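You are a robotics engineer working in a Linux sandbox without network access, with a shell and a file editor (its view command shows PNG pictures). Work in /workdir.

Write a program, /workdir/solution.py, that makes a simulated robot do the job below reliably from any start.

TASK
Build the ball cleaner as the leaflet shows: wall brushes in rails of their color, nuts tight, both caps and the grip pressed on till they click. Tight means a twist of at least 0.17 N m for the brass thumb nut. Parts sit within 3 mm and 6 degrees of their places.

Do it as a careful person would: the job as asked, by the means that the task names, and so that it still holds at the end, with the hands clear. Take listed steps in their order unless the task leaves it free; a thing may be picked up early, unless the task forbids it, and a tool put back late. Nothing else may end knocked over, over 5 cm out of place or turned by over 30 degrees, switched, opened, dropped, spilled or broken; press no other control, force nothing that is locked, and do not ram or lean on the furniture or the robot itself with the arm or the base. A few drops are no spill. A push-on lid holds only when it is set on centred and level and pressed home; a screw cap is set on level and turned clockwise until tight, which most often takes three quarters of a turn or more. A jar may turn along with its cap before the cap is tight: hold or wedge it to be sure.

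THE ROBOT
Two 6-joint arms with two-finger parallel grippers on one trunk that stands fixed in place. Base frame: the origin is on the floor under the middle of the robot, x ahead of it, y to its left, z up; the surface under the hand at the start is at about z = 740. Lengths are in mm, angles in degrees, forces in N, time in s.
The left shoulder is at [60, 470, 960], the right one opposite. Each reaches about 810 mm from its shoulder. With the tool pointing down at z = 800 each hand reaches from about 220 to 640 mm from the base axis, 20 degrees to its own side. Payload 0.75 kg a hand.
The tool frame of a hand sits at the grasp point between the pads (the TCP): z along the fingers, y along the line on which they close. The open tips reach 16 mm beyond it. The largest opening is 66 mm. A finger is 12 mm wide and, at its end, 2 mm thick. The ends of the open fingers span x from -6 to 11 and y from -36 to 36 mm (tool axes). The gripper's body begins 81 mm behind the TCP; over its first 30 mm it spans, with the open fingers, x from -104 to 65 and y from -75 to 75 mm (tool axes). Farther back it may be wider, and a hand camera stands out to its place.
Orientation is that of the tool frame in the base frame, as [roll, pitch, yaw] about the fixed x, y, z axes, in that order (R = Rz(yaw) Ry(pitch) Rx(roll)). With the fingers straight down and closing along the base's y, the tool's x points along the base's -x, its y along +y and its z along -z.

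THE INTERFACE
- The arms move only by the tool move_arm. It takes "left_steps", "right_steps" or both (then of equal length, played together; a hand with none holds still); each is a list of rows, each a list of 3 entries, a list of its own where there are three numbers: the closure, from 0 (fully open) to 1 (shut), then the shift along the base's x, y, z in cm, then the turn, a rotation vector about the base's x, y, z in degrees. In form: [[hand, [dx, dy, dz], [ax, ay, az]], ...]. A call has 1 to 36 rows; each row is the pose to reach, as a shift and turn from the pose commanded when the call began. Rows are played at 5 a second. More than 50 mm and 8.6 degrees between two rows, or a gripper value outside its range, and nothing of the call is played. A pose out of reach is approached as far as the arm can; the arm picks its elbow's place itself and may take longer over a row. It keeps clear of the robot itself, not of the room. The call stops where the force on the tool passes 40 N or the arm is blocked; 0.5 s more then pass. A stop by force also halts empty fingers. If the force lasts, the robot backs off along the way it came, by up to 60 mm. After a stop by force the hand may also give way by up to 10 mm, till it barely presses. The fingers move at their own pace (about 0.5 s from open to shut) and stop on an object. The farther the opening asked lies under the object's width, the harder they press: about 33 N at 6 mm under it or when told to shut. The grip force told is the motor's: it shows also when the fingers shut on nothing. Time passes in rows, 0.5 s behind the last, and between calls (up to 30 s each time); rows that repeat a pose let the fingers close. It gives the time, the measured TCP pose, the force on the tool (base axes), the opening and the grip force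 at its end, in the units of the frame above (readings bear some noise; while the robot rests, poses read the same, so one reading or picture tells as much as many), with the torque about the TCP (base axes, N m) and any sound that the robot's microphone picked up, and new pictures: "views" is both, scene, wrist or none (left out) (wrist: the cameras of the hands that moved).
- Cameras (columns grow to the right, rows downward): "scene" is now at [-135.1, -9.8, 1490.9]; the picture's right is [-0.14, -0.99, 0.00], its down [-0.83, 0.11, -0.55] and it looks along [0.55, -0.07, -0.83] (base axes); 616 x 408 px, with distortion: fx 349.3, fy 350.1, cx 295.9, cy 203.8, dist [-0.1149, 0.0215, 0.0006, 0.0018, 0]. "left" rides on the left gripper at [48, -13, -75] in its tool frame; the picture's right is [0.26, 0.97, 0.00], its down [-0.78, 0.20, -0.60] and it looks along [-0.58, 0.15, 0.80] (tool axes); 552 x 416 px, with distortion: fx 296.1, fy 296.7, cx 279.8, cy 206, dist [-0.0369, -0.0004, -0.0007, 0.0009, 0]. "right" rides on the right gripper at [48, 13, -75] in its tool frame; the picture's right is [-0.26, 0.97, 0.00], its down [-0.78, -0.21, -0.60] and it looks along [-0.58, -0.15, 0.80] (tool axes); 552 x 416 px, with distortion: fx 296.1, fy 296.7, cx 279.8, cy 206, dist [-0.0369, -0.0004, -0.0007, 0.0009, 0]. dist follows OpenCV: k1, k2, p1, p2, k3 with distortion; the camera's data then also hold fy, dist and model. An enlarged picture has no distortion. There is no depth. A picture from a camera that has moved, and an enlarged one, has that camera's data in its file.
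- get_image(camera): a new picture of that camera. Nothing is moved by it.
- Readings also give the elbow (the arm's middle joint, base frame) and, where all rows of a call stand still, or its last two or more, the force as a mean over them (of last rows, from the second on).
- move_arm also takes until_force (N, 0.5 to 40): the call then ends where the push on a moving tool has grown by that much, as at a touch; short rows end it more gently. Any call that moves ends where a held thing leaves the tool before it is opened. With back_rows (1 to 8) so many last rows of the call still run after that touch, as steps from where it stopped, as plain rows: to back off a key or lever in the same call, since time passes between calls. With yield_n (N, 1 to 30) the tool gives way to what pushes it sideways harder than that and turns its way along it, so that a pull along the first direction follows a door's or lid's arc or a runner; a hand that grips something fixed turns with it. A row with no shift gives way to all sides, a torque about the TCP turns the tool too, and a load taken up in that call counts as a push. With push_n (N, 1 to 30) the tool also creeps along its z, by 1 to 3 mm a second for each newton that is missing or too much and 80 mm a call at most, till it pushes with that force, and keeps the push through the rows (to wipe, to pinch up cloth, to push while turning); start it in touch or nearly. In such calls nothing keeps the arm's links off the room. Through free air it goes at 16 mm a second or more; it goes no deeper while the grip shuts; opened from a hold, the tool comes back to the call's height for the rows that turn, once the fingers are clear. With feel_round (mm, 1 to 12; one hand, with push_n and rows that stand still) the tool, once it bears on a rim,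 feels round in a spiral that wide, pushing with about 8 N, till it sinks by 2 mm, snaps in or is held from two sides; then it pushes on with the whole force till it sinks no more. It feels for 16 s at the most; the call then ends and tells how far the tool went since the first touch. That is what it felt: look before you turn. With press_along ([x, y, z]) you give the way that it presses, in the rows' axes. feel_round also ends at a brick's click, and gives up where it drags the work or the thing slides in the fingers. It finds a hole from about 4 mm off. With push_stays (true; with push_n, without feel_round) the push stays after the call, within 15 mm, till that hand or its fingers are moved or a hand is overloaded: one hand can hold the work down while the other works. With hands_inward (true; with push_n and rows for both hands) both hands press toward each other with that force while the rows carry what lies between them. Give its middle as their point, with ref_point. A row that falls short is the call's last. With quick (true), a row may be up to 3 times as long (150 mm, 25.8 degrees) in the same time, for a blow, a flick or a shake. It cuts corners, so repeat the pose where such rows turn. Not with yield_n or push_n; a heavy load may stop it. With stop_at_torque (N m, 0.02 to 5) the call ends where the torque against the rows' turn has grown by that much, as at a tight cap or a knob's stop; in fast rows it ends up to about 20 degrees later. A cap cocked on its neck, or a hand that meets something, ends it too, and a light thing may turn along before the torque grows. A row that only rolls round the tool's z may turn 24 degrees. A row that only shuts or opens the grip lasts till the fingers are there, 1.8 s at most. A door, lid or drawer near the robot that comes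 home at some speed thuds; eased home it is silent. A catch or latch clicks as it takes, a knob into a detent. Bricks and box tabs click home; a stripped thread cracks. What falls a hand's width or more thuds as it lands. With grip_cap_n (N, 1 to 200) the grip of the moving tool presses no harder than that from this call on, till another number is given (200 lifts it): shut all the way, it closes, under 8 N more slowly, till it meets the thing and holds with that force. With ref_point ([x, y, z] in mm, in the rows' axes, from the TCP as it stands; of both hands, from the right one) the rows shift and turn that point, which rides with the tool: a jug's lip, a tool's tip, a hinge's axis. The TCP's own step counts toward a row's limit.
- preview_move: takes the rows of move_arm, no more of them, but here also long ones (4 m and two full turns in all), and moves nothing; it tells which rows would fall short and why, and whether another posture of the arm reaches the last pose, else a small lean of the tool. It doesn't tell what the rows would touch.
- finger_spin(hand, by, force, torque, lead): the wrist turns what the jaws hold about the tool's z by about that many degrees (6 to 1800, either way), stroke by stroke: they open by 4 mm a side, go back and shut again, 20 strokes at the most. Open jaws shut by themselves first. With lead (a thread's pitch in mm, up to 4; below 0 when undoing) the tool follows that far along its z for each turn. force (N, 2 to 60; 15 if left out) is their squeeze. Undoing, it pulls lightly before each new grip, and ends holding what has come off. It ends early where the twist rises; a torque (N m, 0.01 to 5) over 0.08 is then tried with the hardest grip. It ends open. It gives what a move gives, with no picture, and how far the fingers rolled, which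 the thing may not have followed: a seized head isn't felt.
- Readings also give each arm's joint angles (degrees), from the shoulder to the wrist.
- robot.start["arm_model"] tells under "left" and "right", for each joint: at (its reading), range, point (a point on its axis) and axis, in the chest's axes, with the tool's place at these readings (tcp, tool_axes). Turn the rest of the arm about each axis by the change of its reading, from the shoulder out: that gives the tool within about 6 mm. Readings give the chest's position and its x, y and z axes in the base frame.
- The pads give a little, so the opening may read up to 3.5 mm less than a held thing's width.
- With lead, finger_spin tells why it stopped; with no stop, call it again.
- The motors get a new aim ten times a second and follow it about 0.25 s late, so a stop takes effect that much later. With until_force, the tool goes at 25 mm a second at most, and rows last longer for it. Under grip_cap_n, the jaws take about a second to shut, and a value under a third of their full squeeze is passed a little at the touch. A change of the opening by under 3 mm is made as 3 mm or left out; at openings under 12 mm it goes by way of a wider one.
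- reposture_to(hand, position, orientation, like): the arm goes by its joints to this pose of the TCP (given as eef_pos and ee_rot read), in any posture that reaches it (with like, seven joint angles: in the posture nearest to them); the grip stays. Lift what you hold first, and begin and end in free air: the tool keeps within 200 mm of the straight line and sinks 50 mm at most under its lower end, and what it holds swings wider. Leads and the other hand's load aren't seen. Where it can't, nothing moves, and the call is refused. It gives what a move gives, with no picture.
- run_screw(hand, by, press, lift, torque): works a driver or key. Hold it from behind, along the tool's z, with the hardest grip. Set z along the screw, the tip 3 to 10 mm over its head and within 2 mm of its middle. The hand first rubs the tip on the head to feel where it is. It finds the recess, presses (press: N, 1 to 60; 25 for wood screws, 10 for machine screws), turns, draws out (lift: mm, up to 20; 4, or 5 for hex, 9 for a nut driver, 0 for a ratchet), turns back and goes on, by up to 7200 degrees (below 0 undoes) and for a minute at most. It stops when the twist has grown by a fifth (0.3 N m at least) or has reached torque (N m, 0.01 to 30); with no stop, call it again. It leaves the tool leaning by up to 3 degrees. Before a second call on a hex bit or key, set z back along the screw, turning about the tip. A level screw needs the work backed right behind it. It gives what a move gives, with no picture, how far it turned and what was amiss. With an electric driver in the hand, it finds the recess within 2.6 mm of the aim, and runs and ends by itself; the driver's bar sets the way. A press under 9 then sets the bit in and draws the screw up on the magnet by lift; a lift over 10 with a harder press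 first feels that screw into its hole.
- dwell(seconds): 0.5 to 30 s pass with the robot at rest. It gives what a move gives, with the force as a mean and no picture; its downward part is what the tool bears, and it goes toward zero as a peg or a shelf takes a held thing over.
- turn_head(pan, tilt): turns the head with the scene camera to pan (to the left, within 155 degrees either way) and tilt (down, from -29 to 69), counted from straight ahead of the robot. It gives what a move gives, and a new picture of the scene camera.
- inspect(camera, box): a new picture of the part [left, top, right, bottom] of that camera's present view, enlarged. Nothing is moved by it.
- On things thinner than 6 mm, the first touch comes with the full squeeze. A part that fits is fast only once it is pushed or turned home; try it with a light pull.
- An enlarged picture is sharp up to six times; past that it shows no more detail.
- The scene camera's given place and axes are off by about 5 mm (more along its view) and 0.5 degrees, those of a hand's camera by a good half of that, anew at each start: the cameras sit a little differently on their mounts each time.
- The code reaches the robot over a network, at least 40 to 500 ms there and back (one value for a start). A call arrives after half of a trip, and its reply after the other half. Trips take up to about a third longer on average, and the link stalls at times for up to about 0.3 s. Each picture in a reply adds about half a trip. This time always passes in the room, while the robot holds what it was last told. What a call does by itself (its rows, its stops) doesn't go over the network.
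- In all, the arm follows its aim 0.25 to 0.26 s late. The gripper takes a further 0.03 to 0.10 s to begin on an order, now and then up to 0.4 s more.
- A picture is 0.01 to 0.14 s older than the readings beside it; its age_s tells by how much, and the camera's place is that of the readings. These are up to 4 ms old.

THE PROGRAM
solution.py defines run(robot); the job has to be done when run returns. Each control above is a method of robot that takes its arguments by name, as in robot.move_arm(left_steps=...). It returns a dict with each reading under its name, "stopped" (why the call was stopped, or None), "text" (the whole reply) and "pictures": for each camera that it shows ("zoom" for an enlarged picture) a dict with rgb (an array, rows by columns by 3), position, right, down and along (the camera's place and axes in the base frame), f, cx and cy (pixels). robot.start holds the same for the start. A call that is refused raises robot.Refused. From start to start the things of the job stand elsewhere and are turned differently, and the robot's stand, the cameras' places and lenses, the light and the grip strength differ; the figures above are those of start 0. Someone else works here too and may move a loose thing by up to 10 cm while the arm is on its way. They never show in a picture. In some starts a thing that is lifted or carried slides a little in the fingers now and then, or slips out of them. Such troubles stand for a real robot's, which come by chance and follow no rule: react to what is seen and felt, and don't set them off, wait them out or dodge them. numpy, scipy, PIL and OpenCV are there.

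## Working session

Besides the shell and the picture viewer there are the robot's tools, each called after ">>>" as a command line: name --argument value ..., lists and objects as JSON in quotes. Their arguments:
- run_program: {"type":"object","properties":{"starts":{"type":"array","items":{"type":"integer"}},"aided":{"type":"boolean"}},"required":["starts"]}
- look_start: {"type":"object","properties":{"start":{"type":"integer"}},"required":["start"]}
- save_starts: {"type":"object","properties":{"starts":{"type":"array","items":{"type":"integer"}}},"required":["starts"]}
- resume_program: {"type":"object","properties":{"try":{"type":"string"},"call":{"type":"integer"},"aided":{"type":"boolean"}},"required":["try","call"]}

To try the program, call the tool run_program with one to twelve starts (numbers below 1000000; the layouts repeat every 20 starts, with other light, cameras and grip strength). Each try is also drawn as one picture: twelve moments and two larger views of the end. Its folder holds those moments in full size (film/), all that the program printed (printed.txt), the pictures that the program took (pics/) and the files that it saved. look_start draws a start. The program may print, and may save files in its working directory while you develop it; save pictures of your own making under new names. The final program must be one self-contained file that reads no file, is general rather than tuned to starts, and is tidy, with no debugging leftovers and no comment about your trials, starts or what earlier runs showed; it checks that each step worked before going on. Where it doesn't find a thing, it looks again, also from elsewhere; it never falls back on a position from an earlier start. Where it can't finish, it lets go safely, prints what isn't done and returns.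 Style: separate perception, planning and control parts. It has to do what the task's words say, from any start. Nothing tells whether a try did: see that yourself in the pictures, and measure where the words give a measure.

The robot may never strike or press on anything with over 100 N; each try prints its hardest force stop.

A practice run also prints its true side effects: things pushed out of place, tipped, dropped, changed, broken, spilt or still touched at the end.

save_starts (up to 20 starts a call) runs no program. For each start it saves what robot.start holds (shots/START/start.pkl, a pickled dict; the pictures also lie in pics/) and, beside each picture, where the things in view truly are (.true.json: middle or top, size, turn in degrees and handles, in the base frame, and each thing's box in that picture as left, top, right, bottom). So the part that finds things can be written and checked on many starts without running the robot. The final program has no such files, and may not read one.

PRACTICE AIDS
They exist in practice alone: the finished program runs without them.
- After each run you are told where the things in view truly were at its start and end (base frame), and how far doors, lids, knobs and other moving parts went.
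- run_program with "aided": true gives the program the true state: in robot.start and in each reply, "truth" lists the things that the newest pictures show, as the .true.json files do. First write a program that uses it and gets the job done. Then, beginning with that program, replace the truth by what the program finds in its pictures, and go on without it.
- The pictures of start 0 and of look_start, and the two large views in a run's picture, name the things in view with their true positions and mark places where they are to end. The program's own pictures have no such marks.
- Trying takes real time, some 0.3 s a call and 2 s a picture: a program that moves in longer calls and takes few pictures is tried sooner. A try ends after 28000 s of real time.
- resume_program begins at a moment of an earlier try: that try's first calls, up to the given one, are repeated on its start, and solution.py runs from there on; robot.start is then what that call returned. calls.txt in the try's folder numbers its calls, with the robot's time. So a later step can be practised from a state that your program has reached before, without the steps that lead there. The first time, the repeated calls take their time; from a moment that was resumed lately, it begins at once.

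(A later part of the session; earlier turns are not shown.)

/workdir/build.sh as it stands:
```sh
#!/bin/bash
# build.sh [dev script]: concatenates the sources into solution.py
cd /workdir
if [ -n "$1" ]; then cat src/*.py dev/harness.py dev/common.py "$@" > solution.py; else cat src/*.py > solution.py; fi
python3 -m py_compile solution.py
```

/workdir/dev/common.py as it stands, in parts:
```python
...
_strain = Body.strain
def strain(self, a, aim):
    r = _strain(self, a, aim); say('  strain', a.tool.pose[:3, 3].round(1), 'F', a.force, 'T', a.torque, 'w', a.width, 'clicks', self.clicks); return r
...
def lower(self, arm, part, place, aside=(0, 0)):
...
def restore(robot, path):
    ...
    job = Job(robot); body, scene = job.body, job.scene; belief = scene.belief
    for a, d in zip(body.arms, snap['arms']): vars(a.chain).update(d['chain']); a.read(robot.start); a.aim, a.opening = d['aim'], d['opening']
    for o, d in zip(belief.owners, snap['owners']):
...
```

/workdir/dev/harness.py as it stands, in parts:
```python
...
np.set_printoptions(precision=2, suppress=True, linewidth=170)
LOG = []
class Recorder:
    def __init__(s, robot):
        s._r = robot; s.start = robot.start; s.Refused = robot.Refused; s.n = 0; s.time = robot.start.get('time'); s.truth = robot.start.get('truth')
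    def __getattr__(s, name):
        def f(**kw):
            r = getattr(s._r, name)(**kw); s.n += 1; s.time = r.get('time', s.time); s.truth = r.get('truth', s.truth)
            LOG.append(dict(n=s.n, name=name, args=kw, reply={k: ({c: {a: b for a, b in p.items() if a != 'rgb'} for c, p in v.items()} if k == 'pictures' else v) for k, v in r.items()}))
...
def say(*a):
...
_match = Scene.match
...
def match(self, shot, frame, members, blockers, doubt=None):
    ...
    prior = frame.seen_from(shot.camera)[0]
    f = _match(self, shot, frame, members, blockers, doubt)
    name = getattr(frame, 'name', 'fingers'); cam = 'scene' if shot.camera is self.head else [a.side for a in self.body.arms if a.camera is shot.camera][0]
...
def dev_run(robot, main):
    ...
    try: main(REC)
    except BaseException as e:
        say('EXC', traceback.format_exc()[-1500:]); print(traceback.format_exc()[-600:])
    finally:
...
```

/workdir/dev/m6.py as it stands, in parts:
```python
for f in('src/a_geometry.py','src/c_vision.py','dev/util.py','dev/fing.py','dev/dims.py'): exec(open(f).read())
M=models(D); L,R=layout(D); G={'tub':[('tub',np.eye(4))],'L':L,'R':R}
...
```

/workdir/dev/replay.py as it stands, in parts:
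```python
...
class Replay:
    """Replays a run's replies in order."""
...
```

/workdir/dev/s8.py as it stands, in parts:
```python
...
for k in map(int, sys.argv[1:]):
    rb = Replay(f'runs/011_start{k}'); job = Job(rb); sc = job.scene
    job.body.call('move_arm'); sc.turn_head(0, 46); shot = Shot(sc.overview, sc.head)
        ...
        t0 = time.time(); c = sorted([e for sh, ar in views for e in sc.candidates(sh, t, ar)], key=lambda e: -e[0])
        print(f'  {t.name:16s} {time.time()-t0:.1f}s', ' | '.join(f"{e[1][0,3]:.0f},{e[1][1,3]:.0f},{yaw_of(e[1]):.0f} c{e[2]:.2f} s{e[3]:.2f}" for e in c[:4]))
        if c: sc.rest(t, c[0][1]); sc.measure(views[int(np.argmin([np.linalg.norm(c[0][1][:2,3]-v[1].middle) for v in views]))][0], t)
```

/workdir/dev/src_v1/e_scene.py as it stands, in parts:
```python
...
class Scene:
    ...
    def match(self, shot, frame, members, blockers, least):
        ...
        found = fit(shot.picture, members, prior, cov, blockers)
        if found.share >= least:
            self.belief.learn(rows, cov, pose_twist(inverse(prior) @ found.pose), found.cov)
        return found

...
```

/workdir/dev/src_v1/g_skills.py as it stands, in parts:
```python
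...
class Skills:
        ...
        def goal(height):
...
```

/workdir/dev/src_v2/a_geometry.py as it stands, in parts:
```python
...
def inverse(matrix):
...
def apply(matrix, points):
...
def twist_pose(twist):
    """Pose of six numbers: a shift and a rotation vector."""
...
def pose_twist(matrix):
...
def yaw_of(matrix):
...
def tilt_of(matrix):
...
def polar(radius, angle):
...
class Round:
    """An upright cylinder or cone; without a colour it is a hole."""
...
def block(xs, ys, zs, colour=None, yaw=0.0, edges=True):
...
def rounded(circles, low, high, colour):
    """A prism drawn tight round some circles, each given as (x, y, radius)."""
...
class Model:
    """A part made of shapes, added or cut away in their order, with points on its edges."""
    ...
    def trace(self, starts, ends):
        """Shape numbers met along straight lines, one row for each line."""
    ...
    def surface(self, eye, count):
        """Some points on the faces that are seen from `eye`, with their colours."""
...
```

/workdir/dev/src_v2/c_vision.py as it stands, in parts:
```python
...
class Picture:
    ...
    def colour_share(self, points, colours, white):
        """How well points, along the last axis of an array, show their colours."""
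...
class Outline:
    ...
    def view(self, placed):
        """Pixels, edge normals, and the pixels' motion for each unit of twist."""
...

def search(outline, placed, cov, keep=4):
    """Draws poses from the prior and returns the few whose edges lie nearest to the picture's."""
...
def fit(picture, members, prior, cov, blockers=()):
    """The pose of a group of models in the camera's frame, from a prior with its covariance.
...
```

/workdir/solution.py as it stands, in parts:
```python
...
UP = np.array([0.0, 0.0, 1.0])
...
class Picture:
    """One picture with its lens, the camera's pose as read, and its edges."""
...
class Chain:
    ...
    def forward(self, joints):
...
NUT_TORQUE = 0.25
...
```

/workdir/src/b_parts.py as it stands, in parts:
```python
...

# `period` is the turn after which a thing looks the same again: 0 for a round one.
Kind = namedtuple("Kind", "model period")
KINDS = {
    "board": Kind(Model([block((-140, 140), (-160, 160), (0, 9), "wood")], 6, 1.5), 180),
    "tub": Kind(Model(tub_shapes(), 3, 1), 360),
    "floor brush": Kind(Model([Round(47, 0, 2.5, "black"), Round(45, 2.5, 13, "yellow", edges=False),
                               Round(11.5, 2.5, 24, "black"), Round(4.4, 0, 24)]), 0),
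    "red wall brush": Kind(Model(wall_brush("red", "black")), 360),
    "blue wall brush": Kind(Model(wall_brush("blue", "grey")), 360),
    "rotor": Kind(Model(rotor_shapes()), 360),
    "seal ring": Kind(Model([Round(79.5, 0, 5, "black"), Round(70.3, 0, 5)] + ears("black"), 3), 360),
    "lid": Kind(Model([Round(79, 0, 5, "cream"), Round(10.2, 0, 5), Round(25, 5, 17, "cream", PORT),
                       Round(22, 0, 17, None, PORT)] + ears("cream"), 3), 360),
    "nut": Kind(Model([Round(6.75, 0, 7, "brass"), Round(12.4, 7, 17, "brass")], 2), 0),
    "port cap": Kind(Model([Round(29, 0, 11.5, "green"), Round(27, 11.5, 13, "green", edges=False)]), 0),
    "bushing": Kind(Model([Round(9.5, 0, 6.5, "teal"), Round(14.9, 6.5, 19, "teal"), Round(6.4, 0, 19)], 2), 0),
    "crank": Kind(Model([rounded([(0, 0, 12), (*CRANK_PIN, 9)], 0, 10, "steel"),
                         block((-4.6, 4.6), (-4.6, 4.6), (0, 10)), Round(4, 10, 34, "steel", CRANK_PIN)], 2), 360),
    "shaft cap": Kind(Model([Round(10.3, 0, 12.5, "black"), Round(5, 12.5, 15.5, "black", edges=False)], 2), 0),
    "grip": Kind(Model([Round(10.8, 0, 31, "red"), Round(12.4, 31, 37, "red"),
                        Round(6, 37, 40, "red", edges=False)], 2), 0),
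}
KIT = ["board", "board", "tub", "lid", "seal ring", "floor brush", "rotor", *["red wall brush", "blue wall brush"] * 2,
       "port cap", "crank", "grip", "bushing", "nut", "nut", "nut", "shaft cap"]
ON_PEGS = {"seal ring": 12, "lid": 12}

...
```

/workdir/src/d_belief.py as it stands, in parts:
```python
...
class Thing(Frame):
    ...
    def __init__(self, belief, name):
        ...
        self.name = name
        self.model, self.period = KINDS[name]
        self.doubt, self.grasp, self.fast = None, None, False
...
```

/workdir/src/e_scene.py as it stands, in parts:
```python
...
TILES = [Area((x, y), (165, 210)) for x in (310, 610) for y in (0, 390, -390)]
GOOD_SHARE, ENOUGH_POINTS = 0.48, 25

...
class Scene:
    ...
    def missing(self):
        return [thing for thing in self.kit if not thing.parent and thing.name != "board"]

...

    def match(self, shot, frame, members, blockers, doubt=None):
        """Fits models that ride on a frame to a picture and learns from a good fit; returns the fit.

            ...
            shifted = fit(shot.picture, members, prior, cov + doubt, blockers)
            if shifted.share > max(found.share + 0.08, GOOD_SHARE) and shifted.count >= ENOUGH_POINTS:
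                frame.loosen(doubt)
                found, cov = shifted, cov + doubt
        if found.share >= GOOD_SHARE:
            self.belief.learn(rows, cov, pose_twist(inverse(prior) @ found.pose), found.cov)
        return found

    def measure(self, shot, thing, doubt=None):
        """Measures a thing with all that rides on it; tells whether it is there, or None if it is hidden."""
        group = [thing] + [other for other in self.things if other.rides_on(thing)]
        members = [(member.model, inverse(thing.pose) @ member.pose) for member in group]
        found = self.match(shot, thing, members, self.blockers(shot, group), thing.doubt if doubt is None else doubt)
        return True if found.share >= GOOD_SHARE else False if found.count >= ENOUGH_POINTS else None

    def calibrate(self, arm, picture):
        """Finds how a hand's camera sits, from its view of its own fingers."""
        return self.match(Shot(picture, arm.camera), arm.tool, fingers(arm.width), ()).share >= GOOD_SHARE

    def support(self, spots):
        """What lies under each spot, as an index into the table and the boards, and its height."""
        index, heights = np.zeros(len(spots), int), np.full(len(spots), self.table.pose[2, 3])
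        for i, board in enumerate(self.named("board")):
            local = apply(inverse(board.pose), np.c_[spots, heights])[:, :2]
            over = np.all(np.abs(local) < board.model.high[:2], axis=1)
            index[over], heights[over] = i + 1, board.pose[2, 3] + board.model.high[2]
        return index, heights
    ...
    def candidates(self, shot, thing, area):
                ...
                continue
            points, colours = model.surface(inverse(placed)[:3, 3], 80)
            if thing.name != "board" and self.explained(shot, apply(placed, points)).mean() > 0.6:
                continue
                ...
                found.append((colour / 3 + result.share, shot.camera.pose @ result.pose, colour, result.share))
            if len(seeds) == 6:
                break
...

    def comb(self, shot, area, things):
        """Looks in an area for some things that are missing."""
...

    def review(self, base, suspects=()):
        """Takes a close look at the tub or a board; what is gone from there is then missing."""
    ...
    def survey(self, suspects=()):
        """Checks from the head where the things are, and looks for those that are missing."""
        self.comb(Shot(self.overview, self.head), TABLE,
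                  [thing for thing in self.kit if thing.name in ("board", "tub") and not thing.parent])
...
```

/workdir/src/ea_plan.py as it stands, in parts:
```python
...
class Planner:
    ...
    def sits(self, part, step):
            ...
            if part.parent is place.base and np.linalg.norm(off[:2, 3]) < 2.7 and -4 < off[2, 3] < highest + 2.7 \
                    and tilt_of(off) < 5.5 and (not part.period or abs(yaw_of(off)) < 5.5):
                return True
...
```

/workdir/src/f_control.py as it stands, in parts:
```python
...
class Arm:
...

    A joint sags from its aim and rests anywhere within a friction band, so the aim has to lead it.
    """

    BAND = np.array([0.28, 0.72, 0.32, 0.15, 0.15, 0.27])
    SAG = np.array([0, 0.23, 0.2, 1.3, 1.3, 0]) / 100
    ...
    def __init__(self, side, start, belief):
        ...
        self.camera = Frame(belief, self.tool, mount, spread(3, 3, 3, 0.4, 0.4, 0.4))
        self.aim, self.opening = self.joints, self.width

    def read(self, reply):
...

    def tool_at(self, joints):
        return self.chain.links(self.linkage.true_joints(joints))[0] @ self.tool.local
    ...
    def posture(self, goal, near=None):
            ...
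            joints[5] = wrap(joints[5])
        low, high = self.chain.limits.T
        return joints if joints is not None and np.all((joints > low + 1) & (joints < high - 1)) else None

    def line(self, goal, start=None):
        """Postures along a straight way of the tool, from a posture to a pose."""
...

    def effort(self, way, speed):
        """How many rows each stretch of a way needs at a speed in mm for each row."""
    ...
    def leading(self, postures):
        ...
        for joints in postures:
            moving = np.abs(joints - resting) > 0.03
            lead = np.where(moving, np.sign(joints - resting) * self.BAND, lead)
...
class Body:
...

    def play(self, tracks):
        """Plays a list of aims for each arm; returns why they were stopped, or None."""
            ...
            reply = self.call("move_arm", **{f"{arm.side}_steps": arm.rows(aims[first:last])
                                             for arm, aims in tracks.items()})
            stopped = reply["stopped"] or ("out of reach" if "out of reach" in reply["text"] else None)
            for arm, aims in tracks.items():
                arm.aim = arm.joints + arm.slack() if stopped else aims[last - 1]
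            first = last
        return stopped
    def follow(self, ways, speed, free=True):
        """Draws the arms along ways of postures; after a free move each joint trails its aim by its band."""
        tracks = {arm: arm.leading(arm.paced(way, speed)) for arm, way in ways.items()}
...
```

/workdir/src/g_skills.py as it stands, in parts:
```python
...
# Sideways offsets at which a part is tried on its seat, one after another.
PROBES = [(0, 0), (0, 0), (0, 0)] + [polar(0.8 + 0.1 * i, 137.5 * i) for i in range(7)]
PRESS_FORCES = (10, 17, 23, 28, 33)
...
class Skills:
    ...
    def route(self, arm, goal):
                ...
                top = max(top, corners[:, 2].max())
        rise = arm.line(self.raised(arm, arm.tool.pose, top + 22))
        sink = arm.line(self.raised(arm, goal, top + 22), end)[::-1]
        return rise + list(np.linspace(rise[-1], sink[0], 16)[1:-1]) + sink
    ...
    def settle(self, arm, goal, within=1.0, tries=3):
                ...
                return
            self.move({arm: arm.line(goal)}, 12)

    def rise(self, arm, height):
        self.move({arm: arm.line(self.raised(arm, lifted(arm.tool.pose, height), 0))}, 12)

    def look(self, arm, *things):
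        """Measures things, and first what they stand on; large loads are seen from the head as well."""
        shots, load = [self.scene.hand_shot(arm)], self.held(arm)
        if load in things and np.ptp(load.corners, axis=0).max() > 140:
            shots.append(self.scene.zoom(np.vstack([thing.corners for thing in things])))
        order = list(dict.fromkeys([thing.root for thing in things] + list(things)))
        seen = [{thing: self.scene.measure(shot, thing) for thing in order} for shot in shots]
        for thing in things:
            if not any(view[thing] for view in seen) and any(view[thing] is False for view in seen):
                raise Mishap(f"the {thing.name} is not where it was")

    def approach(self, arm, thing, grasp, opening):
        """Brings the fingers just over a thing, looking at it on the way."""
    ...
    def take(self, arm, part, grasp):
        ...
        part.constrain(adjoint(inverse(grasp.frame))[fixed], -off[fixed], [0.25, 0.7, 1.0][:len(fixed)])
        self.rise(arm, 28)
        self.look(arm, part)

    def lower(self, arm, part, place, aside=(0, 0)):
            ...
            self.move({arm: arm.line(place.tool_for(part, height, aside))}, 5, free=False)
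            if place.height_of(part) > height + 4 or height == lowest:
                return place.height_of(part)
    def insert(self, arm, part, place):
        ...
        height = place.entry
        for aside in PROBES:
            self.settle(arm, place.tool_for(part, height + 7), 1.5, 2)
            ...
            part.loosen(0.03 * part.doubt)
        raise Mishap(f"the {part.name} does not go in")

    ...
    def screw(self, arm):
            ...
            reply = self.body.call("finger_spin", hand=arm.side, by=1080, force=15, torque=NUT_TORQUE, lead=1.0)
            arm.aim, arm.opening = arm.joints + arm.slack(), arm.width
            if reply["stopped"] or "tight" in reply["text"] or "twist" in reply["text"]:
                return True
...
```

```bash
cd /workdir && python3 - <<'EOF'
p='src/e_scene.py'; s=open(p).read()
old=s[s.index("            points, colours = model.surface(inverse(placed)[:3, 3], 80)\n"):s.index("            if len(seeds) == 6:")]
new='''            points = apply(placed, model.surface(inverse(placed)[:3, 3], 60)[0])
            if thing.name != "board" and self.explained(shot, points).mean() > 0.6:
                continue
            seeds.append(placed)
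            result = fit(picture, [(model, np.eye(4))], placed, cov, blockers)
            result = fit(picture, [(model, np.eye(4))], result.pose, cov, blockers)
            inside, beside = colour_fit(picture, white, model, result.pose)
            if inside > 0.5 and result.share > (0.35 if thing.name == "board" else 0.5):
                found.append((result.share + 0.6 * inside - 0.5 * beside, shot.camera.pose @ result.pose, inside, result.share, beside))
'''
s=s.replace(old,new); open(p,'w').write(s)
p='src/c_vision.py'; s=open(p).read()
s=s.replace('''def search(outline, placed, cov, keep=4):''','''def colour_fit(picture, white, model, placed):
    """How well a model's colours show on it, and how well just beside it, where they should not."""
    eye = inverse(placed)[:3, 3]
    points, colours = model.surface(eye, 240)
    steps = np.cross(points - eye, np.random.default_rng(0).standard_normal(points.shape))
    beside = points + 6 * steps / np.linalg.norm(steps, axis=1, keepdims=True)
    free = np.flatnonzero(~model.trace(np.tile(eye, (len(points), 1)), 2 * beside - eye).any(1))
    return (picture.colour_share(apply(placed, points), colours, white),
            picture.colour_share(apply(placed, beside[free]), [colours[i] for i in free], white) if len(free) else 0)


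def search(outline, placed, cov, keep=4):''')
open(p,'w').write(s)
EOF
sed -i 's/s{e\[3\]:.2f}"/s{e[3]:.2f} b{e[4]:.2f} ={e[0]:.2f}"/; s/c\[:4\]/c[:3]/' dev/s8.py
(python3 dev/s8.py 1 3 > /tmp/a.txt &  python3 dev/s8.py 5 > /tmp/b.txt; wait); cat /tmp/a.txt /tmp/b.txt | grep -v "nut\|grip\|bush\|cap\|board"; grep "nut\|grip\|bushing\|cap" /tmp/b.txt | cut -c1-62
```

```text
start 1 [array([577., 301.]), array([ 572., -282.])]
  lid              1.9s 603,-345,-1 c0.83 s0.77 b0.08 =1.22 | 603,-345,110 c0.81 s0.56 b0.27 =0.91 | 603,-345,-110 c0.75 s0.54 b0.22 =0.88
  seal ring        1.3s 614,362,-0 c0.94 s0.73 b0.18 =1.20 | 615,363,110 c0.89 s0.69 b0.19 =1.13 | 615,363,-110 c0.87 s0.71 b0.19 =1.13
  floor brush      0.1s 611,361,-0 c0.83 s0.73 b0.22 =1.11
  rotor            2.7s 483,299,60 c0.74 s0.78 b0.03 =1.21 | 483,299,180 c0.75 s0.75 b0.02 =1.19 | 483,299,-60 c0.76 s0.74 b0.02 =1.19
  red wall brush   1.7s 470,184,1 c0.80 s0.80 b0.06 =1.24 | 610,183,2 c0.64 s0.72 b0.02 =1.09 | 626,169,-76 c0.55 s0.69 b0.18 =0.93
  blue wall brush  1.8s 680,183,2 c0.74 s0.76 b0.02 =1.19 | 540,184,1 c0.76 s0.73 b0.08 =1.15 | 533,185,-26 c0.55 s0.53 b0.30 =0.71
  red wall brush   1.7s 610,183,2 c0.64 s0.72 b0.02 =1.09 | 625,187,11 c0.50 s0.66 b0.11 =0.91 | 631,178,-53 c0.52 s0.61 b0.24 =0.80
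  blue wall brush  1.7s 540,184,1 c0.76 s0.73 b0.08 =1.14 | 555,188,15 c0.53 s0.54 b0.16 =0.78 | 706,155,56 c0.60 s0.51 b0.61 =0.56
  crank            2.2s 467,-248,-0 c0.82 s0.74 b0.19 =1.14
start 3 [array([ 578., -269.]), array([572., 314.])]
  lid              1.9s 608,-334,0 c0.85 s0.77 b0.08 =1.24 | 608,-333,110 c0.82 s0.56 b0.28 =0.91 | 608,-334,-110 c0.80 s0.55 b0.26 =0.89
  seal ring        1.3s 606,375,1 c0.96 s0.72 b0.18 =1.21 | 606,375,111 c0.90 s0.69 b0.18 =1.14 | 606,375,-109 c0.89 s0.69 b0.18 =1.14
  floor brush      0.1s 602,373,-0 c0.84 s0.72 b0.10 =1.17
  rotor            2.4s 476,310,61 c0.75 s0.80 b0.02 =1.24 | 476,310,-59 c0.79 s0.76 b0.01 =1.23 | 476,310,-179 c0.77 s0.77 b0.02 =1.22
  red wall brush   1.6s 465,194,2 c0.87 s0.80 b0.04 =1.30 | 606,196,3 c0.80 s0.76 b0.03 =1.22 | 622,183,-74 c0.57 s0.70 b0.22 =0.93
  blue wall brush  1.6s 676,197,3 c0.80 s0.75 b0.02 =1.22 | 535,195,2 c0.84 s0.74 b0.08 =1.21 | 541,197,4 c0.82 s0.66 b0.00 =1.15
  red wall brush   1.7s 605,196,3 c0.80 s0.75 b0.03 =1.22 | 610,198,19 c0.72 s0.67 b0.02 =1.09 | 613,190,-50 c0.70 s0.56 b0.29 =0.84
  blue wall brush  1.8s 535,195,2 c0.84 s0.74 b0.08 =1.21 | 539,197,14 c0.80 s0.62 b0.00 =1.10 | 549,199,15 c0.56 s0.57 b0.17 =0.82
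  crank            2.3s 470,-239,1 c0.81 s0.75 b0.10 =1.19 | 717,204,1 c0.51 s0.60 b0.32 =0.74
start 5 [array([571., 305.]), array([ 570., -278.])]
  lid              2.1s 603,-339,0 c0.86 s0.75 b0.09 =1.22 | 603,-340,-110 c0.80 s0.55 b0.23 =0.91 | 603,-340,110 c0.83 s0.55 b0.28 =0.91
  seal ring        1.2s 606,368,0 c0.95 s0.69 b0.15 =1.19 | 607,369,110 c0.90 s0.66 b0.21 =1.09 | 607,369,140 c0.85 s0.64 b0.16 =1.07
  floor brush      0.1s 602,366,0 c0.83 s0.70 b0.13 =1.14
  rotor            2.7s 476,304,60 c0.75 s0.78 b0.02 =1.22 | 476,304,-60 c0.78 s0.75 b0.01 =1.21 | 476,304,-180 c0.76 s0.75 b0.01 =1.20
  red wall brush   1.8s 463,188,2 c0.86 s0.81 b0.02 =1.32 | 604,189,2 c0.79 s0.71 b0.01 =1.18 | 620,175,-77 c0.55 s0.68 b0.22 =0.90
  blue wall brush  1.7s 674,189,3 c0.81 s0.73 b0.00 =1.22 | 533,189,2 c0.84 s0.71 b0.04 =1.19 | 550,175,-75 c0.50 s0.63 b0.18 =0.84
  red wall brush   1.8s 604,189,2 c0.79 s0.71 b0.01 =1.17 | 608,190,19 c0.71 s0.65 b0.03 =1.06 | 620,175,-77 c0.55 s0.68 b0.22 =0.90
  blue wall brush  1.8s 533,189,2 c0.84 s0.71 b0.04 =1.19 | 536,190,14 c0.79 s0.65 b0.00 =1.12 | 550,175,-75 c0.53 s0.60 b0.18 =0.82
  crank            2.5s 465,-244,0 c0.81 s0.75 b0.13 =1.17 | 705,195,2 c0.70 s0.54 b0.44 =0.74
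  port cap         0.1s 471,-167,-0 c0.88 s0.90 b0.00 =1.43
  grip             0.1s 470,-389,-0 c0.85 s0.79 b0.00 =1.30 | 
  bushing          0.2s 469,409,-0 c0.88 s0.93 b0.00 =1.45 | 4
  nut              0.2s 544,-153,-0 c0.95 s0.82 b0.03 =1.38 | 
  nut              0.1s 609,-153,-0 c0.91 s0.80 b0.03 =1.33 | 
  nut              0.2s 675,-153,0 c0.89 s0.76 b0.07 =1.26 | 6
  shaft cap        0.2s 530,-217,-0 c0.94 s0.89 b0.00 =1.45 | 
```

```bash
cd /workdir && cat runs/011_start*/say.txt | grep " fit " | awk '{cam=($4=="scene")?"scene":"hand"; for(i=1;i<=NF;i++) if($i=="share"){n=""; for(j=5;j<i;j++) n=n $j; print cam"_"n, $(i+1)}}' | python3 -c "
import sys,collections,numpy as np
D=collections.defaultdict(list)
for l in sys.stdin: a,b=l.split(); D[a].append(float(b))
for k,v in sorted(D.items()): print(f'{k:22s}',len(v),np.percentile(v,[0,10,50,90]).round(2))
"; grep -h "REJECTED" runs/011_start*/say.txt | cut -c1-100 | head -40
```

```text
hand_board+            46 [0.45 0.52 0.63 0.78]
hand_bushing           21 [0.79 0.8  0.85 0.89]
hand_crank             18 [0.5  0.63 0.7  0.75]
hand_fingers+          12 [0.88 0.89 0.93 0.96]
hand_floorbrush        20 [0.58 0.62 0.71 0.79]
hand_grip              9 [0.75 0.77 0.8  0.84]
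hand_lid               68 [0.48 0.52 0.55 0.66]
hand_nut               41 [0.42 0.51 0.75 0.88]
hand_rotor             28 [0.56 0.66 0.76 0.8 ]
hand_rotor+            3 [0.46 0.46 0.47 0.5 ]
hand_sealring          34 [0.62 0.63 0.68 0.79]
hand_shaftcap          6 [0.78 0.8  0.86 0.88]
hand_tub               51 [0.66 0.7  0.74 0.79]
hand_tub+              118 [0.47 0.52 0.62 0.72]
scene_bluewallbrush    28 [0.54 0.57 0.75 0.78]
scene_board            22 [0.55 0.58 0.69 0.76]
scene_board+           16 [0.67 0.7  0.76 0.8 ]
scene_bushing          13 [0.91 0.92 0.93 0.94]
scene_crank            14 [0.   0.38 0.74 0.77]
scene_floorbrush       9 [0.72 0.73 0.73 0.74]
scene_grip             13 [0.8  0.81 0.82 0.84]
scene_lid              50 [0.62 0.67 0.71 0.77]
scene_nut              42 [0.55 0.77 0.83 0.86]
scene_portcap          14 [0.87 0.91 0.92 0.93]
scene_redwallbrush     28 [0.64 0.69 0.75 0.85]
scene_rotor            9 [0.78 0.79 0.8  0.81]
scene_sealring         23 [0.65 0.67 0.7  0.72]
scene_shaftcap         13 [0.86 0.87 0.88 0.89]
scene_tub              19 [0.62 0.65 0.67 0.73]
scene_tub+             52 [0.51 0.54 0.57 0.72]
[37 85.2]   fit left board+ share 0.47 n 225 twist [-1.1 -5.2 -2.9 -0.1  0.7  1.3] 0.1s REJECTED
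[73 135.2]   fit right lid share 0.48 n 380 twist [-0.1  0.2  0.3  0.1  0.   0.2] 0.1s REJECTED
[141 282.4]   fit right nut share 0.44 n 50 twist [ -1.7  -1.4 -21.9  -1.5  -0.3  -0. ] 0.0s REJECTE
[172 342.4]   fit right nut share 0.42 n 59 twist [ 0.   0.7 -2.6  1.6  4.   0. ] 0.0s REJECTED
[48 97.6]   fit left board+ share 0.45 n 224 twist [-5.7  3.7 -3.6  0.1  1.4  1.1] 0.1s REJECTED
[364 481.1]   fit right rotor+ share 0.47 n 235 twist [ 0.1 -0.5  0.1  0.1  0.1  0.9] 0.1s REJECTED
[373 495.4]   fit right rotor+ share 0.46 n 198 twist [ 0.2  0.2  0.7 -0.4 -0.2  0.1] 0.1s REJECTED
[4 5.3]   fit scene crank share 0.00 n 0 twist [0. 0. 0. 0. 0. 0.] 0.0s REJECTED
[39 84.8]   fit left board+ share 0.45 n 209 twist [-4.5 -3.  -1.5  0.6 -0.4  0.5] 0.1s REJECTED
[167 241.6]   fit scene crank share 0.37 n 98 twist [ 33.  -33.    0.4   0.   -0.   -2.1] 0.0s REJEC
[301 437.3]   fit right tub+ share 0.47 n 182 twist [-0.4 -0.8 -0.4 -0.3  0.1 -0.1] 0.1s REJECTED
[301 437.3]   fit right nut share 0.43 n 51 twist [ 0.2 -0.6  0.7 -0.   1.3 -0. ] 0.0s REJECTED
[310 451.9]   fit right nut share 0.44 n 51 twist [ 0.1  0.1 -0.5 -0.2 -0.3  0. ] 0.0s REJECTED
[4 5.5]   fit scene crank share 0.42 n 67 twist [ 2.6 10.1  0.1 -0.  -0.  -3.3] 0.0s REJECTED
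[250 309.2]   fit left tub+ share 0.47 n 160 twist [-0.  -0.7  0.1 -0.1 -0.   0.1] 0.1s REJECTED
```

```bash
cd /workdir && python3 - <<'EOF'
def edit(p, *pairs):
    s=open(p).read()
    for a,b in pairs:
        assert s.count(a)==1,(p,a,s.count(a))
        s=s.replace(a,b)
    open(p,'w').write(s)
def between(p,a,b):
    s=open(p).read(); i=s.index(a); return s[i:s.index(b,i)] if b else s[i:]
open('dev/ed.py','w').write('''def edit(p, *pairs):
    s=open(p).read()
    for a,b in pairs:
        assert s.count(a)==1,(p,a,s.count(a))
        s=s.replace(a,b)
    open(p,'w').write(s)
def between(p,a,b=None):
    s=open(p).read(); i=s.index(a); return s[i:s.index(b,i)] if b else s[i:]
''')
P='src/b_parts.py'
edit(P,(between(P,'# `period` is the turn','KIT = ['),'''# `period` is the turn after which a thing looks the same again: 0 for a round one.
# `share` is the least share of its outline that shows as edges in a picture.
Kind = namedtuple("Kind", "period share model")
KINDS = {
    "board": Kind(180, 0.38, Model([block((-140, 140), (-160, 160), (0, 9), "wood")], 6, 1.5)),
    "tub": Kind(360, 0.42, Model(tub_shapes(), 3, 1)),
    "floor brush": Kind(0, 0.48, Model([Round(47, 0, 2.5, "black"), Round(45, 2.5, 13, "yellow", edges=False),
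                                        Round(11.5, 2.5, 24, "black"), Round(4.4, 0, 24)])),
    "red wall brush": Kind(360, 0.48, Model(wall_brush("red", "black"))),
    "blue wall brush": Kind(360, 0.48, Model(wall_brush("blue", "grey"))),
    "rotor": Kind(360, 0.48, Model(rotor_shapes())),
    "seal ring": Kind(360, 0.48, Model([Round(79.5, 0, 5, "black"), Round(70.3, 0, 5)] + ears("black"), 3)),
    "lid": Kind(360, 0.4, Model([Round(79, 0, 5, "cream"), Round(10.2, 0, 5), Round(25, 5, 17, "cream", PORT),
                                 Round(22, 0, 17, None, PORT)] + ears("cream"), 3)),
    "nut": Kind(0, 0.56, Model([Round(6.75, 0, 7, "brass"), Round(12.4, 7, 17, "brass"), Round(3.7, 0, 14)], 2)),
    "port cap": Kind(0, 0.58, Model([Round(29, 0, 11.5, "green"), Round(27, 11.5, 13, "green", edges=False),
                                     Round(25.5, 0, 9)])),
    "bushing": Kind(0, 0.6, Model([Round(9.5, 0, 6.5, "teal"), Round(14.9, 6.5, 19, "teal"), Round(6.4, 0, 19)], 2)),
    "crank": Kind(360, 0.47, Model([rounded([(0, 0, 12), (*CRANK_PIN, 9)], 0, 10, "steel"),
                                    block((-4.6, 4.6), (-4.6, 4.6), (0, 10)), Round(4, 10, 34, "steel", CRANK_PIN)], 2)),
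    "shaft cap": Kind(0, 0.6, Model([Round(10.3, 0, 12.5, "black"), Round(5, 12.5, 15.5, "black", edges=False)], 2)),
    "grip": Kind(0, 0.56, Model([Round(10.8, 0, 31, "red"), Round(12.4, 31, 37, "red"),
                                 Round(6, 37, 40, "red", edges=False), Round(4.5, 0, 26)], 2)),
}
'''))
edit('src/d_belief.py',("self.model, self.period = KINDS[name]","self.period, self.share, self.model = KINDS[name]"))
P='src/e_scene.py'
edit(P,("GOOD_SHARE, ENOUGH_POINTS = 0.48, 25","GOOD_SCORE, FINGERS_SHARE, ENOUGH_POINTS = 0.98, 0.6, 25"),
 ("def match(self, shot, frame, members, blockers, doubt=None):\n        \"\"\"Fits models that ride on a frame to a picture and learns from a good fit; returns the fit.",
  "def match(self, shot, frame, members, blockers, least, doubt=None):\n        \"\"\"Fits models that ride on a frame to a picture; learns from a fit with the `least` share and returns it."),
 ("max(found.share + 0.08, GOOD_SHARE)","max(found.share + 0.08, least + 0.04)"),
 ("        if found.share >= GOOD_SHARE:\n            self.belief","        if found.share >= least:\n            self.belief"),
 (between(P,"    def measure(self, shot","    def support(self"),'''    def measure(self, shot, thing, doubt=None):
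        """Measures a thing, and the tub or a board with what stands firmly on it.

        Tells whether it is there, or None if it is hidden.
        """
        group = [thing] + [other for other in self.things
                           if other.parent is thing and thing.parent is self.table and other.name != "rotor"]
        members = [(member.model, inverse(thing.pose) @ member.pose) for member in group]
        found = self.match(shot, thing, members, self.blockers(shot, group), thing.share,
                           thing.doubt if doubt is None else doubt)
        return True if found.share >= thing.share else False if found.count >= ENOUGH_POINTS else None

    def calibrate(self, arm, picture):
        """Finds how a hand's camera sits, from its view of its own fingers."""
        found = self.match(Shot(picture, arm.camera), arm.tool, fingers(arm.width), (), FINGERS_SHARE)
        return found.share >= FINGERS_SHARE

'''),
 (between(P,"            if inside > 0.5 and result.share","            if len(seeds) == 6"),'''            score = result.share + 0.6 * inside - 0.5 * beside
            if inside > 0.5 and result.share > thing.share and (score > GOOD_SCORE or thing.name in ("board", "tub")):
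                found.append((score, shot.camera.pose @ result.pose, shot))
'''),
 (between(P,"    def comb(self, shot","    def review(self"),'''    def comb(self, views, things):
        """Looks for some missing things in some views, each a shot with the area to search in it."""
        in_vain = set()
        for thing in things:
            found = [entry for shot, area in views if thing.name not in in_vain
                     for entry in self.candidates(shot, thing, area)]
            if found:
                _, placed, shot = max(found, key=lambda entry: entry[0])
                self.rest(thing, placed)
                self.measure(shot, thing)
            else:
                in_vain.add(thing.name)

'''),
 (between(P,"        self.comb(Shot(self.overview, self.head), TABLE,",None),'''        self.comb([(Shot(self.overview, self.head), TABLE)],
                  [thing for thing in self.kit if thing.name in ("board", "tub") and not thing.parent])
        for tub in self.named("tub"):
            self.review(tub, suspects)
        views = [(self.review(board, suspects), Area(board.pose[:2, 3], np.ptp(board.corners, axis=0)[:2] / 2))
                 for board in self.named("board")]
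        self.comb(views, self.missing)
        for thing in suspects:
            if thing.parent is self.table and not self.measure(self.zoom(thing.corners, 60), thing):
                thing.parent = None
        if self.missing:
            self.comb([(self.zoom(on_table(tile, 30), 25), tile) for tile in TILES], self.missing)


'''),
 ('if not thing.parent and thing.name != "board"]','if not thing.parent]'))
P='src/f_control.py'
edit(P,("BAND = np.array([0.28, 0.72, 0.32, 0.15, 0.15, 0.27])","BAND = np.array([0.27, 0.58, 0.33, 0.09, 0.07, 0.25])\n    SCATTER = 0.12"),
 ("""    A joint sags from its aim and rests anywhere within a friction band, so the aim has to lead it.
""","""    A joint sags from its aim and rests anywhere within a friction band, so the aim has to lead it.
    Each move also scatters a little, so where the aim lies is learnt over several moves.
"""),
 ("        self.aim, self.opening = self.joints, self.width\n","        self.opening = self.width\n        self.lose_aim()\n"),
 ("    def tool_at(self, joints):",'''    def lose_aim(self):
        """Guesses the aim anew after the robot has changed it by itself."""
        self.aim, self.unsure = self.joints + self.slack(), np.full(6, 0.4 ** 2)

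    def learn_aim(self, moved, lead):
        """Takes in a free move: each joint that slid trails the aim by its lead."""
        slid = (np.abs(moved) > 0.1) & (np.abs(lead) > 0.01)
        slack = np.where(slid, lead, np.clip(self.aim - self.joints, -self.BAND, self.BAND))
        self.unsure = self.unsure + (0.02 + 0.01 * np.linalg.norm(moved[:5])) ** 2
        gain = self.unsure / (self.unsure + self.SCATTER ** 2)
        self.aim = self.aim + gain * (self.joints + slack - self.aim)
        self.unsure *= 1 - gain * slid

    def tool_at(self, joints):'''),
 ("""        low, high = self.chain.limits.T
        return joints if joints is not None and np.all((joints > low + 1) & (joints < high - 1)) else None""",
  """        low, high = self.chain.limits.T
        margin = 1 if near is None else -1
        return joints if joints is not None and np.all((joints > low + margin) & (joints < high - margin)) else None"""),
 (between(P,"    def line(self, goal","    def effort("),'''    def line(self, goal, start=None, partly=False):
        """Postures along a straight way of the tool from a posture to a pose, or `partly` as far as it goes."""
        way = [self.joints if start is None else start]
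        first = self.tool_at(way[0])
        twist = pose_twist(inverse(first) @ goal)
        count = int(max(np.linalg.norm(twist[:3]) / 12, np.linalg.norm(twist[3:]) / 8)) + 1
        for share in np.arange(1, count + 1) / count:
            joints = self.posture(first @ twist_pose(share * twist), way[-1])
            if joints is None and not partly:
                raise Mishap(f"the {self.side} arm cannot reach {goal[:3, 3].round()}")
            way.append(way[-1] if joints is None else joints)
        return way

'''),
 ("np.abs(joints - resting) > 0.03","np.abs(joints - resting) > 0.05"),
 ("                arm.aim = arm.joints + arm.slack() if stopped else aims[last - 1]\n","                arm.aim = aims[last - 1]\n                if stopped:\n                    arm.lose_aim()\n"),
 (between(P,"        \"\"\"Draws the arms along ways","    def strain(self"),'''        """Draws the arms along ways of postures, through `free` air or not; returns why they were stopped."""
        tracks = {arm: arm.leading(arm.paced(way, speed)) for arm, way in ways.items()}
        before = {arm: arm.joints for arm in ways}
        stopped = self.play(tracks)
        if free and not stopped:
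            for arm, way in ways.items():
                arm.learn_aim(arm.joints - before[arm], tracks[arm][-1] - way[-1])
        return stopped

'''))
P='src/g_skills.py'
edit(P,("PROBES = [(0, 0), (0, 0), (0, 0)] + [polar(0.8 + 0.1 * i, 137.5 * i) for i in range(7)]","PROBES = [(0, 0)] * 3 + [polar(0.6 + 0.08 * i, 137.5 * i) for i in range(15)]"),
 ("rise = arm.line(self.raised(arm, arm.tool.pose, top + 22))","rise = arm.line(self.raised(arm, arm.tool.pose, top + 22), partly=True)"),
 ("sink = arm.line(self.raised(arm, goal, top + 22), end)[::-1]","sink = arm.line(self.raised(arm, goal, top + 22), end, partly=True)[::-1]"),
 ("            self.move({arm: arm.line(goal)}, 12)\n\n    def rise","""            self.move({arm: arm.line(goal)}, 12)
            if (arm.tool.pose - goal)[2, 3] > 3 and arm.force[2] > 9:
                arm.lose_aim()
                raise Mishap("something is in the way")

    def rise"""),
 ("self.move({arm: arm.line(self.raised(arm, lifted(arm.tool.pose, height), 0))}, 12)","self.move({arm: arm.line(self.raised(arm, lifted(arm.tool.pose, height), 0), partly=True)}, 12)"),
 (between(P,"    def look(self, arm","    def approach("),'''    def look(self, arm, *things):
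        """Measures things, and first what they stand on; large loads are seen from the head as well."""
        shots, load = [self.scene.hand_shot(arm)], self.held(arm)
        if load in things and np.ptp(load.corners, axis=0).max() > 140:
            shots.append(self.scene.zoom(np.vstack([thing.corners for thing in things])))
        riders = [rider for rider in self.scene.things if rider.parent in things and rider.parent.name == "rotor"]
        order = list(dict.fromkeys([thing.root for thing in things] + riders + list(things)))
        seen = [{thing: self.scene.measure(shot, thing) for thing in order} for shot in shots]
        if not any(view[things[-1]] for view in seen) and any(view[things[-1]] is False for view in seen):
            raise Mishap(f"the {things[-1].name} is not where it was")

'''),
 ("        self.rise(arm, 28)\n        self.look(arm, part)","        arm.unsure += 0.15 ** 2\n        self.rise(arm, 28)\n        self.look(arm, part)"),
 ("> height + 4 or height == lowest","> height + 2.2 or height == lowest"),
 (between(P,"        for aside in PROBES:","        raise Mishap(f\"the {part.name} does not go in"),'''        for count, aside in enumerate(PROBES):
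            if count % 3 == 0:
                self.move({arm: arm.line(place.tool_for(part, height + 6))}, 12)
                part.loosen(0.03 * part.doubt if count else 0)
                self.look(arm, place.base, part)
            self.move({arm: arm.line(place.tool_for(part, height + 2.5, aside))}, 12)
            height = min(self.lower(arm, part, place, aside), place.entry + 3)
            if height < place.leave + 2.5:
                return
'''),
 ("            arm.aim, arm.opening = arm.joints + arm.slack(), arm.width\n","            arm.lose_aim()\n            arm.opening = arm.width\n"))
edit('src/ea_plan.py',("tilt_of(off) < 5.5 and","tilt_of(off) < 12 and"))
edit('dev/harness.py',("def match(self, shot, frame, members, blockers, doubt=None):\n    least = GOOD_SHARE; t0","def match(self, shot, frame, members, blockers, least, doubt=None):\n    t0"),("_match(self, shot, frame, members, blockers, doubt)","_match(self, shot, frame, members, blockers, least, doubt)"))
edit('dev/common.py',("a.aim, a.opening = d['aim'], d['opening']","a.aim, a.opening = d['aim'], d['opening']; a.unsure = np.full(6, .02)"))
EOF
grep -n "review" -A14 src/e_scene.py | sed -n 1,20p; python3 -c "
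import pickle; s=pickle.load(open('shots/0/start.pkl','rb')); print(s['arm_model']['right']['range'])"
```

```text
205:    def review(self, base, suspects=()):
206-        """Takes a close look at the tub or a board; what is gone from there is then missing."""
207-        shot = self.zoom(np.vstack([base.corners, base.corners + 50 * UP]), 5)
208-        if not self.measure(shot, base) and base is self.tub:
209-            shot = self.zoom(base.corners, 110)
210-            if not self.measure(shot, base, standing(45, 12)):
211-                base.parent = None
212-        for thing in self.things:
213-            if thing.parent is base and base is not self.tub or thing in suspects and thing.rides_on(base):
214-                there = self.measure(shot, thing)
215-                if there is False or there is None and thing in suspects:
216-                    thing.parent = None
217-        return shot
218-
219-    def survey(self, suspects=()):
--
224:            self.review(tub, suspects)
225:        views = [(self.review(board, suspects), Area(board.pose[:2, 3], np.ptp(board.corners, axis=0)[:2] / 2))
226-                 for board in self.named("board")]
227-        self.comb(views, self.missing)
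[[-175.0, 175.0], [-104.0, 70.0], [0.0, 0.0], [2.0, 178.0], [-175.0, 175.0], [-105.0, 126.0], [-175.0, 175.0]]
```

```bash
cd /workdir && python3 - <<'EOF'
exec(open('dev/ed.py').read())
edit('src/f_control.py',("def play(self, tracks):","def play(self, tracks, **limits):"),
("""                                             for arm, aims in tracks.items()})
            stopped""","""                                             for arm, aims in tracks.items()}, **limits)
            stopped"""))
edit('dev/harness.py',("            r = getattr(s._r, name)(**kw); s.n += 1","            if s.time > CAP[0]: raise TimeUp()\n            r = getattr(s._r, name)(**kw); s.n += 1"),("LOG = []\n","LOG = []\nCAP = [1e9]\nclass TimeUp(Exception): pass\n"),
("    except BaseException as e:\n","    except TimeUp: say('TIME UP')\n    except BaseException as e:\n"))
EOF
cat > dev/x8.py <<'EOF'
K = [0]
_insert = Skills.insert
def insert(self, arm, part, place):
    self.place = place; self.part = part
    if part.name in ('nut', 'grip', 'port cap', 'shaft cap'):
        keep = PROBES[:]; del PROBES[9:]
        try: _insert(self, arm, part, place._replace(leave=place.leave - 1))
        except Mishap as m:
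            if 'does not go in' not in str(m): raise
            for i in range(6):
                off = inverse(place.pose) @ part.pose
                if np.linalg.norm(off[:2, 3]) < 0.7: break
                self.move({arm: arm.line(place.tool_for(part, off[2, 3] + 3))}, 12)
                self.move({arm: arm.line(place.tool_for(part, off[2, 3] - 1))}, 5, free=False)
        finally: PROBES[:] = keep
        self.look(arm, place.base, part); say('  seen at', pose_twist(inverse(place.pose) @ part.pose).round(1)); say_truth(self.scene, part.name)
    else: _insert(self, arm, part, place)
Skills.insert = insert
def tell(self, arm, tag):
    say('  spun', tag, pose_twist(inverse(self.place.pose) @ self.part.pose).round(1), 'F', arm.force, 'T', arm.torque, 'w', arm.width, 'J7', arm.joints[5].round())
    self.scene.hand_shot(arm); say_truth(self.scene, 'nut')
def own(self, arm):
    s = np.sign(arm.chain.forward(arm.joints)[1][5, 5]); e = np.eye(6)[5]; step = 20
    for stroke in range(7):
        self.move({arm: arm.line(lifted(arm.tool.pose, -2))}, 5, free=False)
        for half in range(2):
            span = min(150, 155 - s * arm.aim[5])
            if span < 20: break
            try: stopped = self.body.play({arm: [arm.aim + e * s * a for a in np.linspace(0, span, int(span / step) + 2)[1:]]}, stop_at_torque=0.22)
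            except self.body.robot.Refused as r: say('REFUSED', r); step = 8; continue
            tell(self, arm, f'own {stroke} {span:.0f} {stopped}')
            if stopped:
                for more in (0.5, 0.5, 0.5):
                    self.body.play({arm: [arm.aim + e * s * more] * 4}); say('   more', arm.torque, arm.joints[5].round(2), arm.aim[5].round(2))
                return True
        self.body.strain(arm, arm.joints); self.body.grip(arm, 33)
        span = s * arm.aim[5] + 145
        self.body.play({arm: [arm.aim - e * s * a for a in np.linspace(0, span, int(span / step) + 2)[1:]]})
        self.body.grip(arm, 0)
        if arm.width < 15: return False
    return False
def screw(self, arm):
    if K[0] in (2, 3, 9): return own(self, arm)
    args = {0: dict(force=15, lead=1.0), 1: dict(force=15, lead=1.0), 4: dict(force=15), 5: dict(force=25, lead=1.25)}[K[0]]
    for i in range(5):
        reply = self.body.call("finger_spin", hand=arm.side, by=720, torque=NUT_TORQUE, **args)
        arm.lose_aim(); arm.opening = arm.width
        tell(self, arm, args)
        if reply["stopped"] or "tight" in reply["text"] or "twist" in reply["text"]: return True
    return False
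Skills.screw = screw
Job.TRIES = 2
def main(robot):
    k = K[0] = layout(robot); job = Job(robot); say('layout', k); CAP[0] = 500
    job.prepare(); checkpoint('drag', job)
    A = ['seal ring', 'lid', 'nut', 'port cap', 'nut']; B = ['floor brush', 'rotor', 'seal ring', 'lid', 'bushing', 'crank', 'shaft cap', 'grip']
    C = ['floor brush'] + ['red wall brush', 'blue wall brush'] * 2 + ['seal ring', 'lid', 'port cap']
    todo = A if k < 6 else B if k < 9 else ['seal ring', 'lid', 'port cap', 'nut', 'nut'] if k == 9 else C
    for step in steps(*todo):
        try: job.do(step)
        except Halt as h:
            say('HALT', h)
            if step.part not in ('nut', 'port cap', 'shaft cap') or any(job.skills.held(a) for a in job.body.arms): break
    finish(job)
EOF
./build.sh dev/x8.py && python3 -m pyflakes solution.py 2>/dev/null | head; cat > dev/t1.py <<'EOF'
exec(open('dev/replay.py').read())
rb = Replay('runs/011_start0'); job = Job(rb)
for arm in job.body.arms: print(job.scene.calibrate(arm, Picture(rb.start['pictures'][arm.side])))
job.look_round(); print([t.name for t in job.scene.missing])
try: job.persist(job.fetch, job.scene.tub)
except AssertionError as e: print('diverged', e)
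EOF
python3 dev/t1.py
```

```text
True
True
Traceback (most recent call last):
  File "/workdir/dev/t1.py", line 4, in <module>
    job.look_round(); print([t.name for t in job.scene.missing])
    ~~~~~~~~~~~~~~^^
  File "/workdir/src/h_job.py", line 24, in look_round
    self.scene.survey(suspects)
    ~~~~~~~~~~~~~~~~~^^^^^^^^^^
  File "/workdir/src/e_scene.py", line 232, in survey
    self.comb([(self.zoom(on_table(tile, 30), 25), tile) for tile in TILES], self.missing)
                ~~~~~~~~~^^^^^^^^^^^^^^^^^^^^^^^^
  File "/workdir/src/e_scene.py", line 77, in zoom
    return Shot(Picture(self.body.call("inspect", camera="scene", box=box)["pictures"]["zoom"]), self.head)
                        ~~~~~~~~~~~~~~^^^^^^^^^^^^^^^^^^^^^^^^^^^^^^^^^^^^
  File "/workdir/src/f_control.py", line 148, in call
    reply = getattr(self.robot, control)(**arguments)
  File "<string>", line 21, in f
AssertionError: (5, 'inspect', 'move_arm')
```

```bash
cd /workdir && cat > dev/t1.py <<'EOF'
exec(open('dev/replay.py').read())
class R2(Replay):
    def inspect(s, camera, box):
        c = [(np.abs(np.array(e['args']['box']) - box).sum(), i) for i, e in enumerate(s.log[:12]) if e['name'] == 'inspect']
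        return s.reply(min(c)[1])
for k in (0, 2, 3, 4, 5):
    rb = R2(f'runs/011_start{k}'); job = Job(rb); t0 = time.time()
    for arm in job.body.arms: job.scene.calibrate(arm, Picture(rb.start['pictures'][arm.side]))
    job.skills.park(); job.scene.turn_head(0, 46); job.scene.survey(); print(k, [t.name for t in job.scene.missing], round(time.time() - t0), [(t.name, t.pose[:2, 3].round(), round(yaw_of(t.pose))) for t in job.scene.things if t.name in ('crank', 'rotor')])
EOF
python3 dev/t1.py
```

```text
0 [] 20 [('rotor', array([472., 306.]), 60), ('crank', array([ 461., -242.]), 0)]
2 [] 19 [('rotor', array([464., 311.]), 62), ('crank', array([ 468., -245.]), 0)]
3 [] 19 [('rotor', array([476., 310.]), 61), ('crank', array([ 470., -239.]), 1)]
4 [] 20 [('rotor', array([472., 297.]), 59), ('crank', array([ 469., -238.]), 0)]
5 [] 20 [('rotor', array([475., 303.]), 60), ('crank', array([ 465., -244.]), 0)]
```

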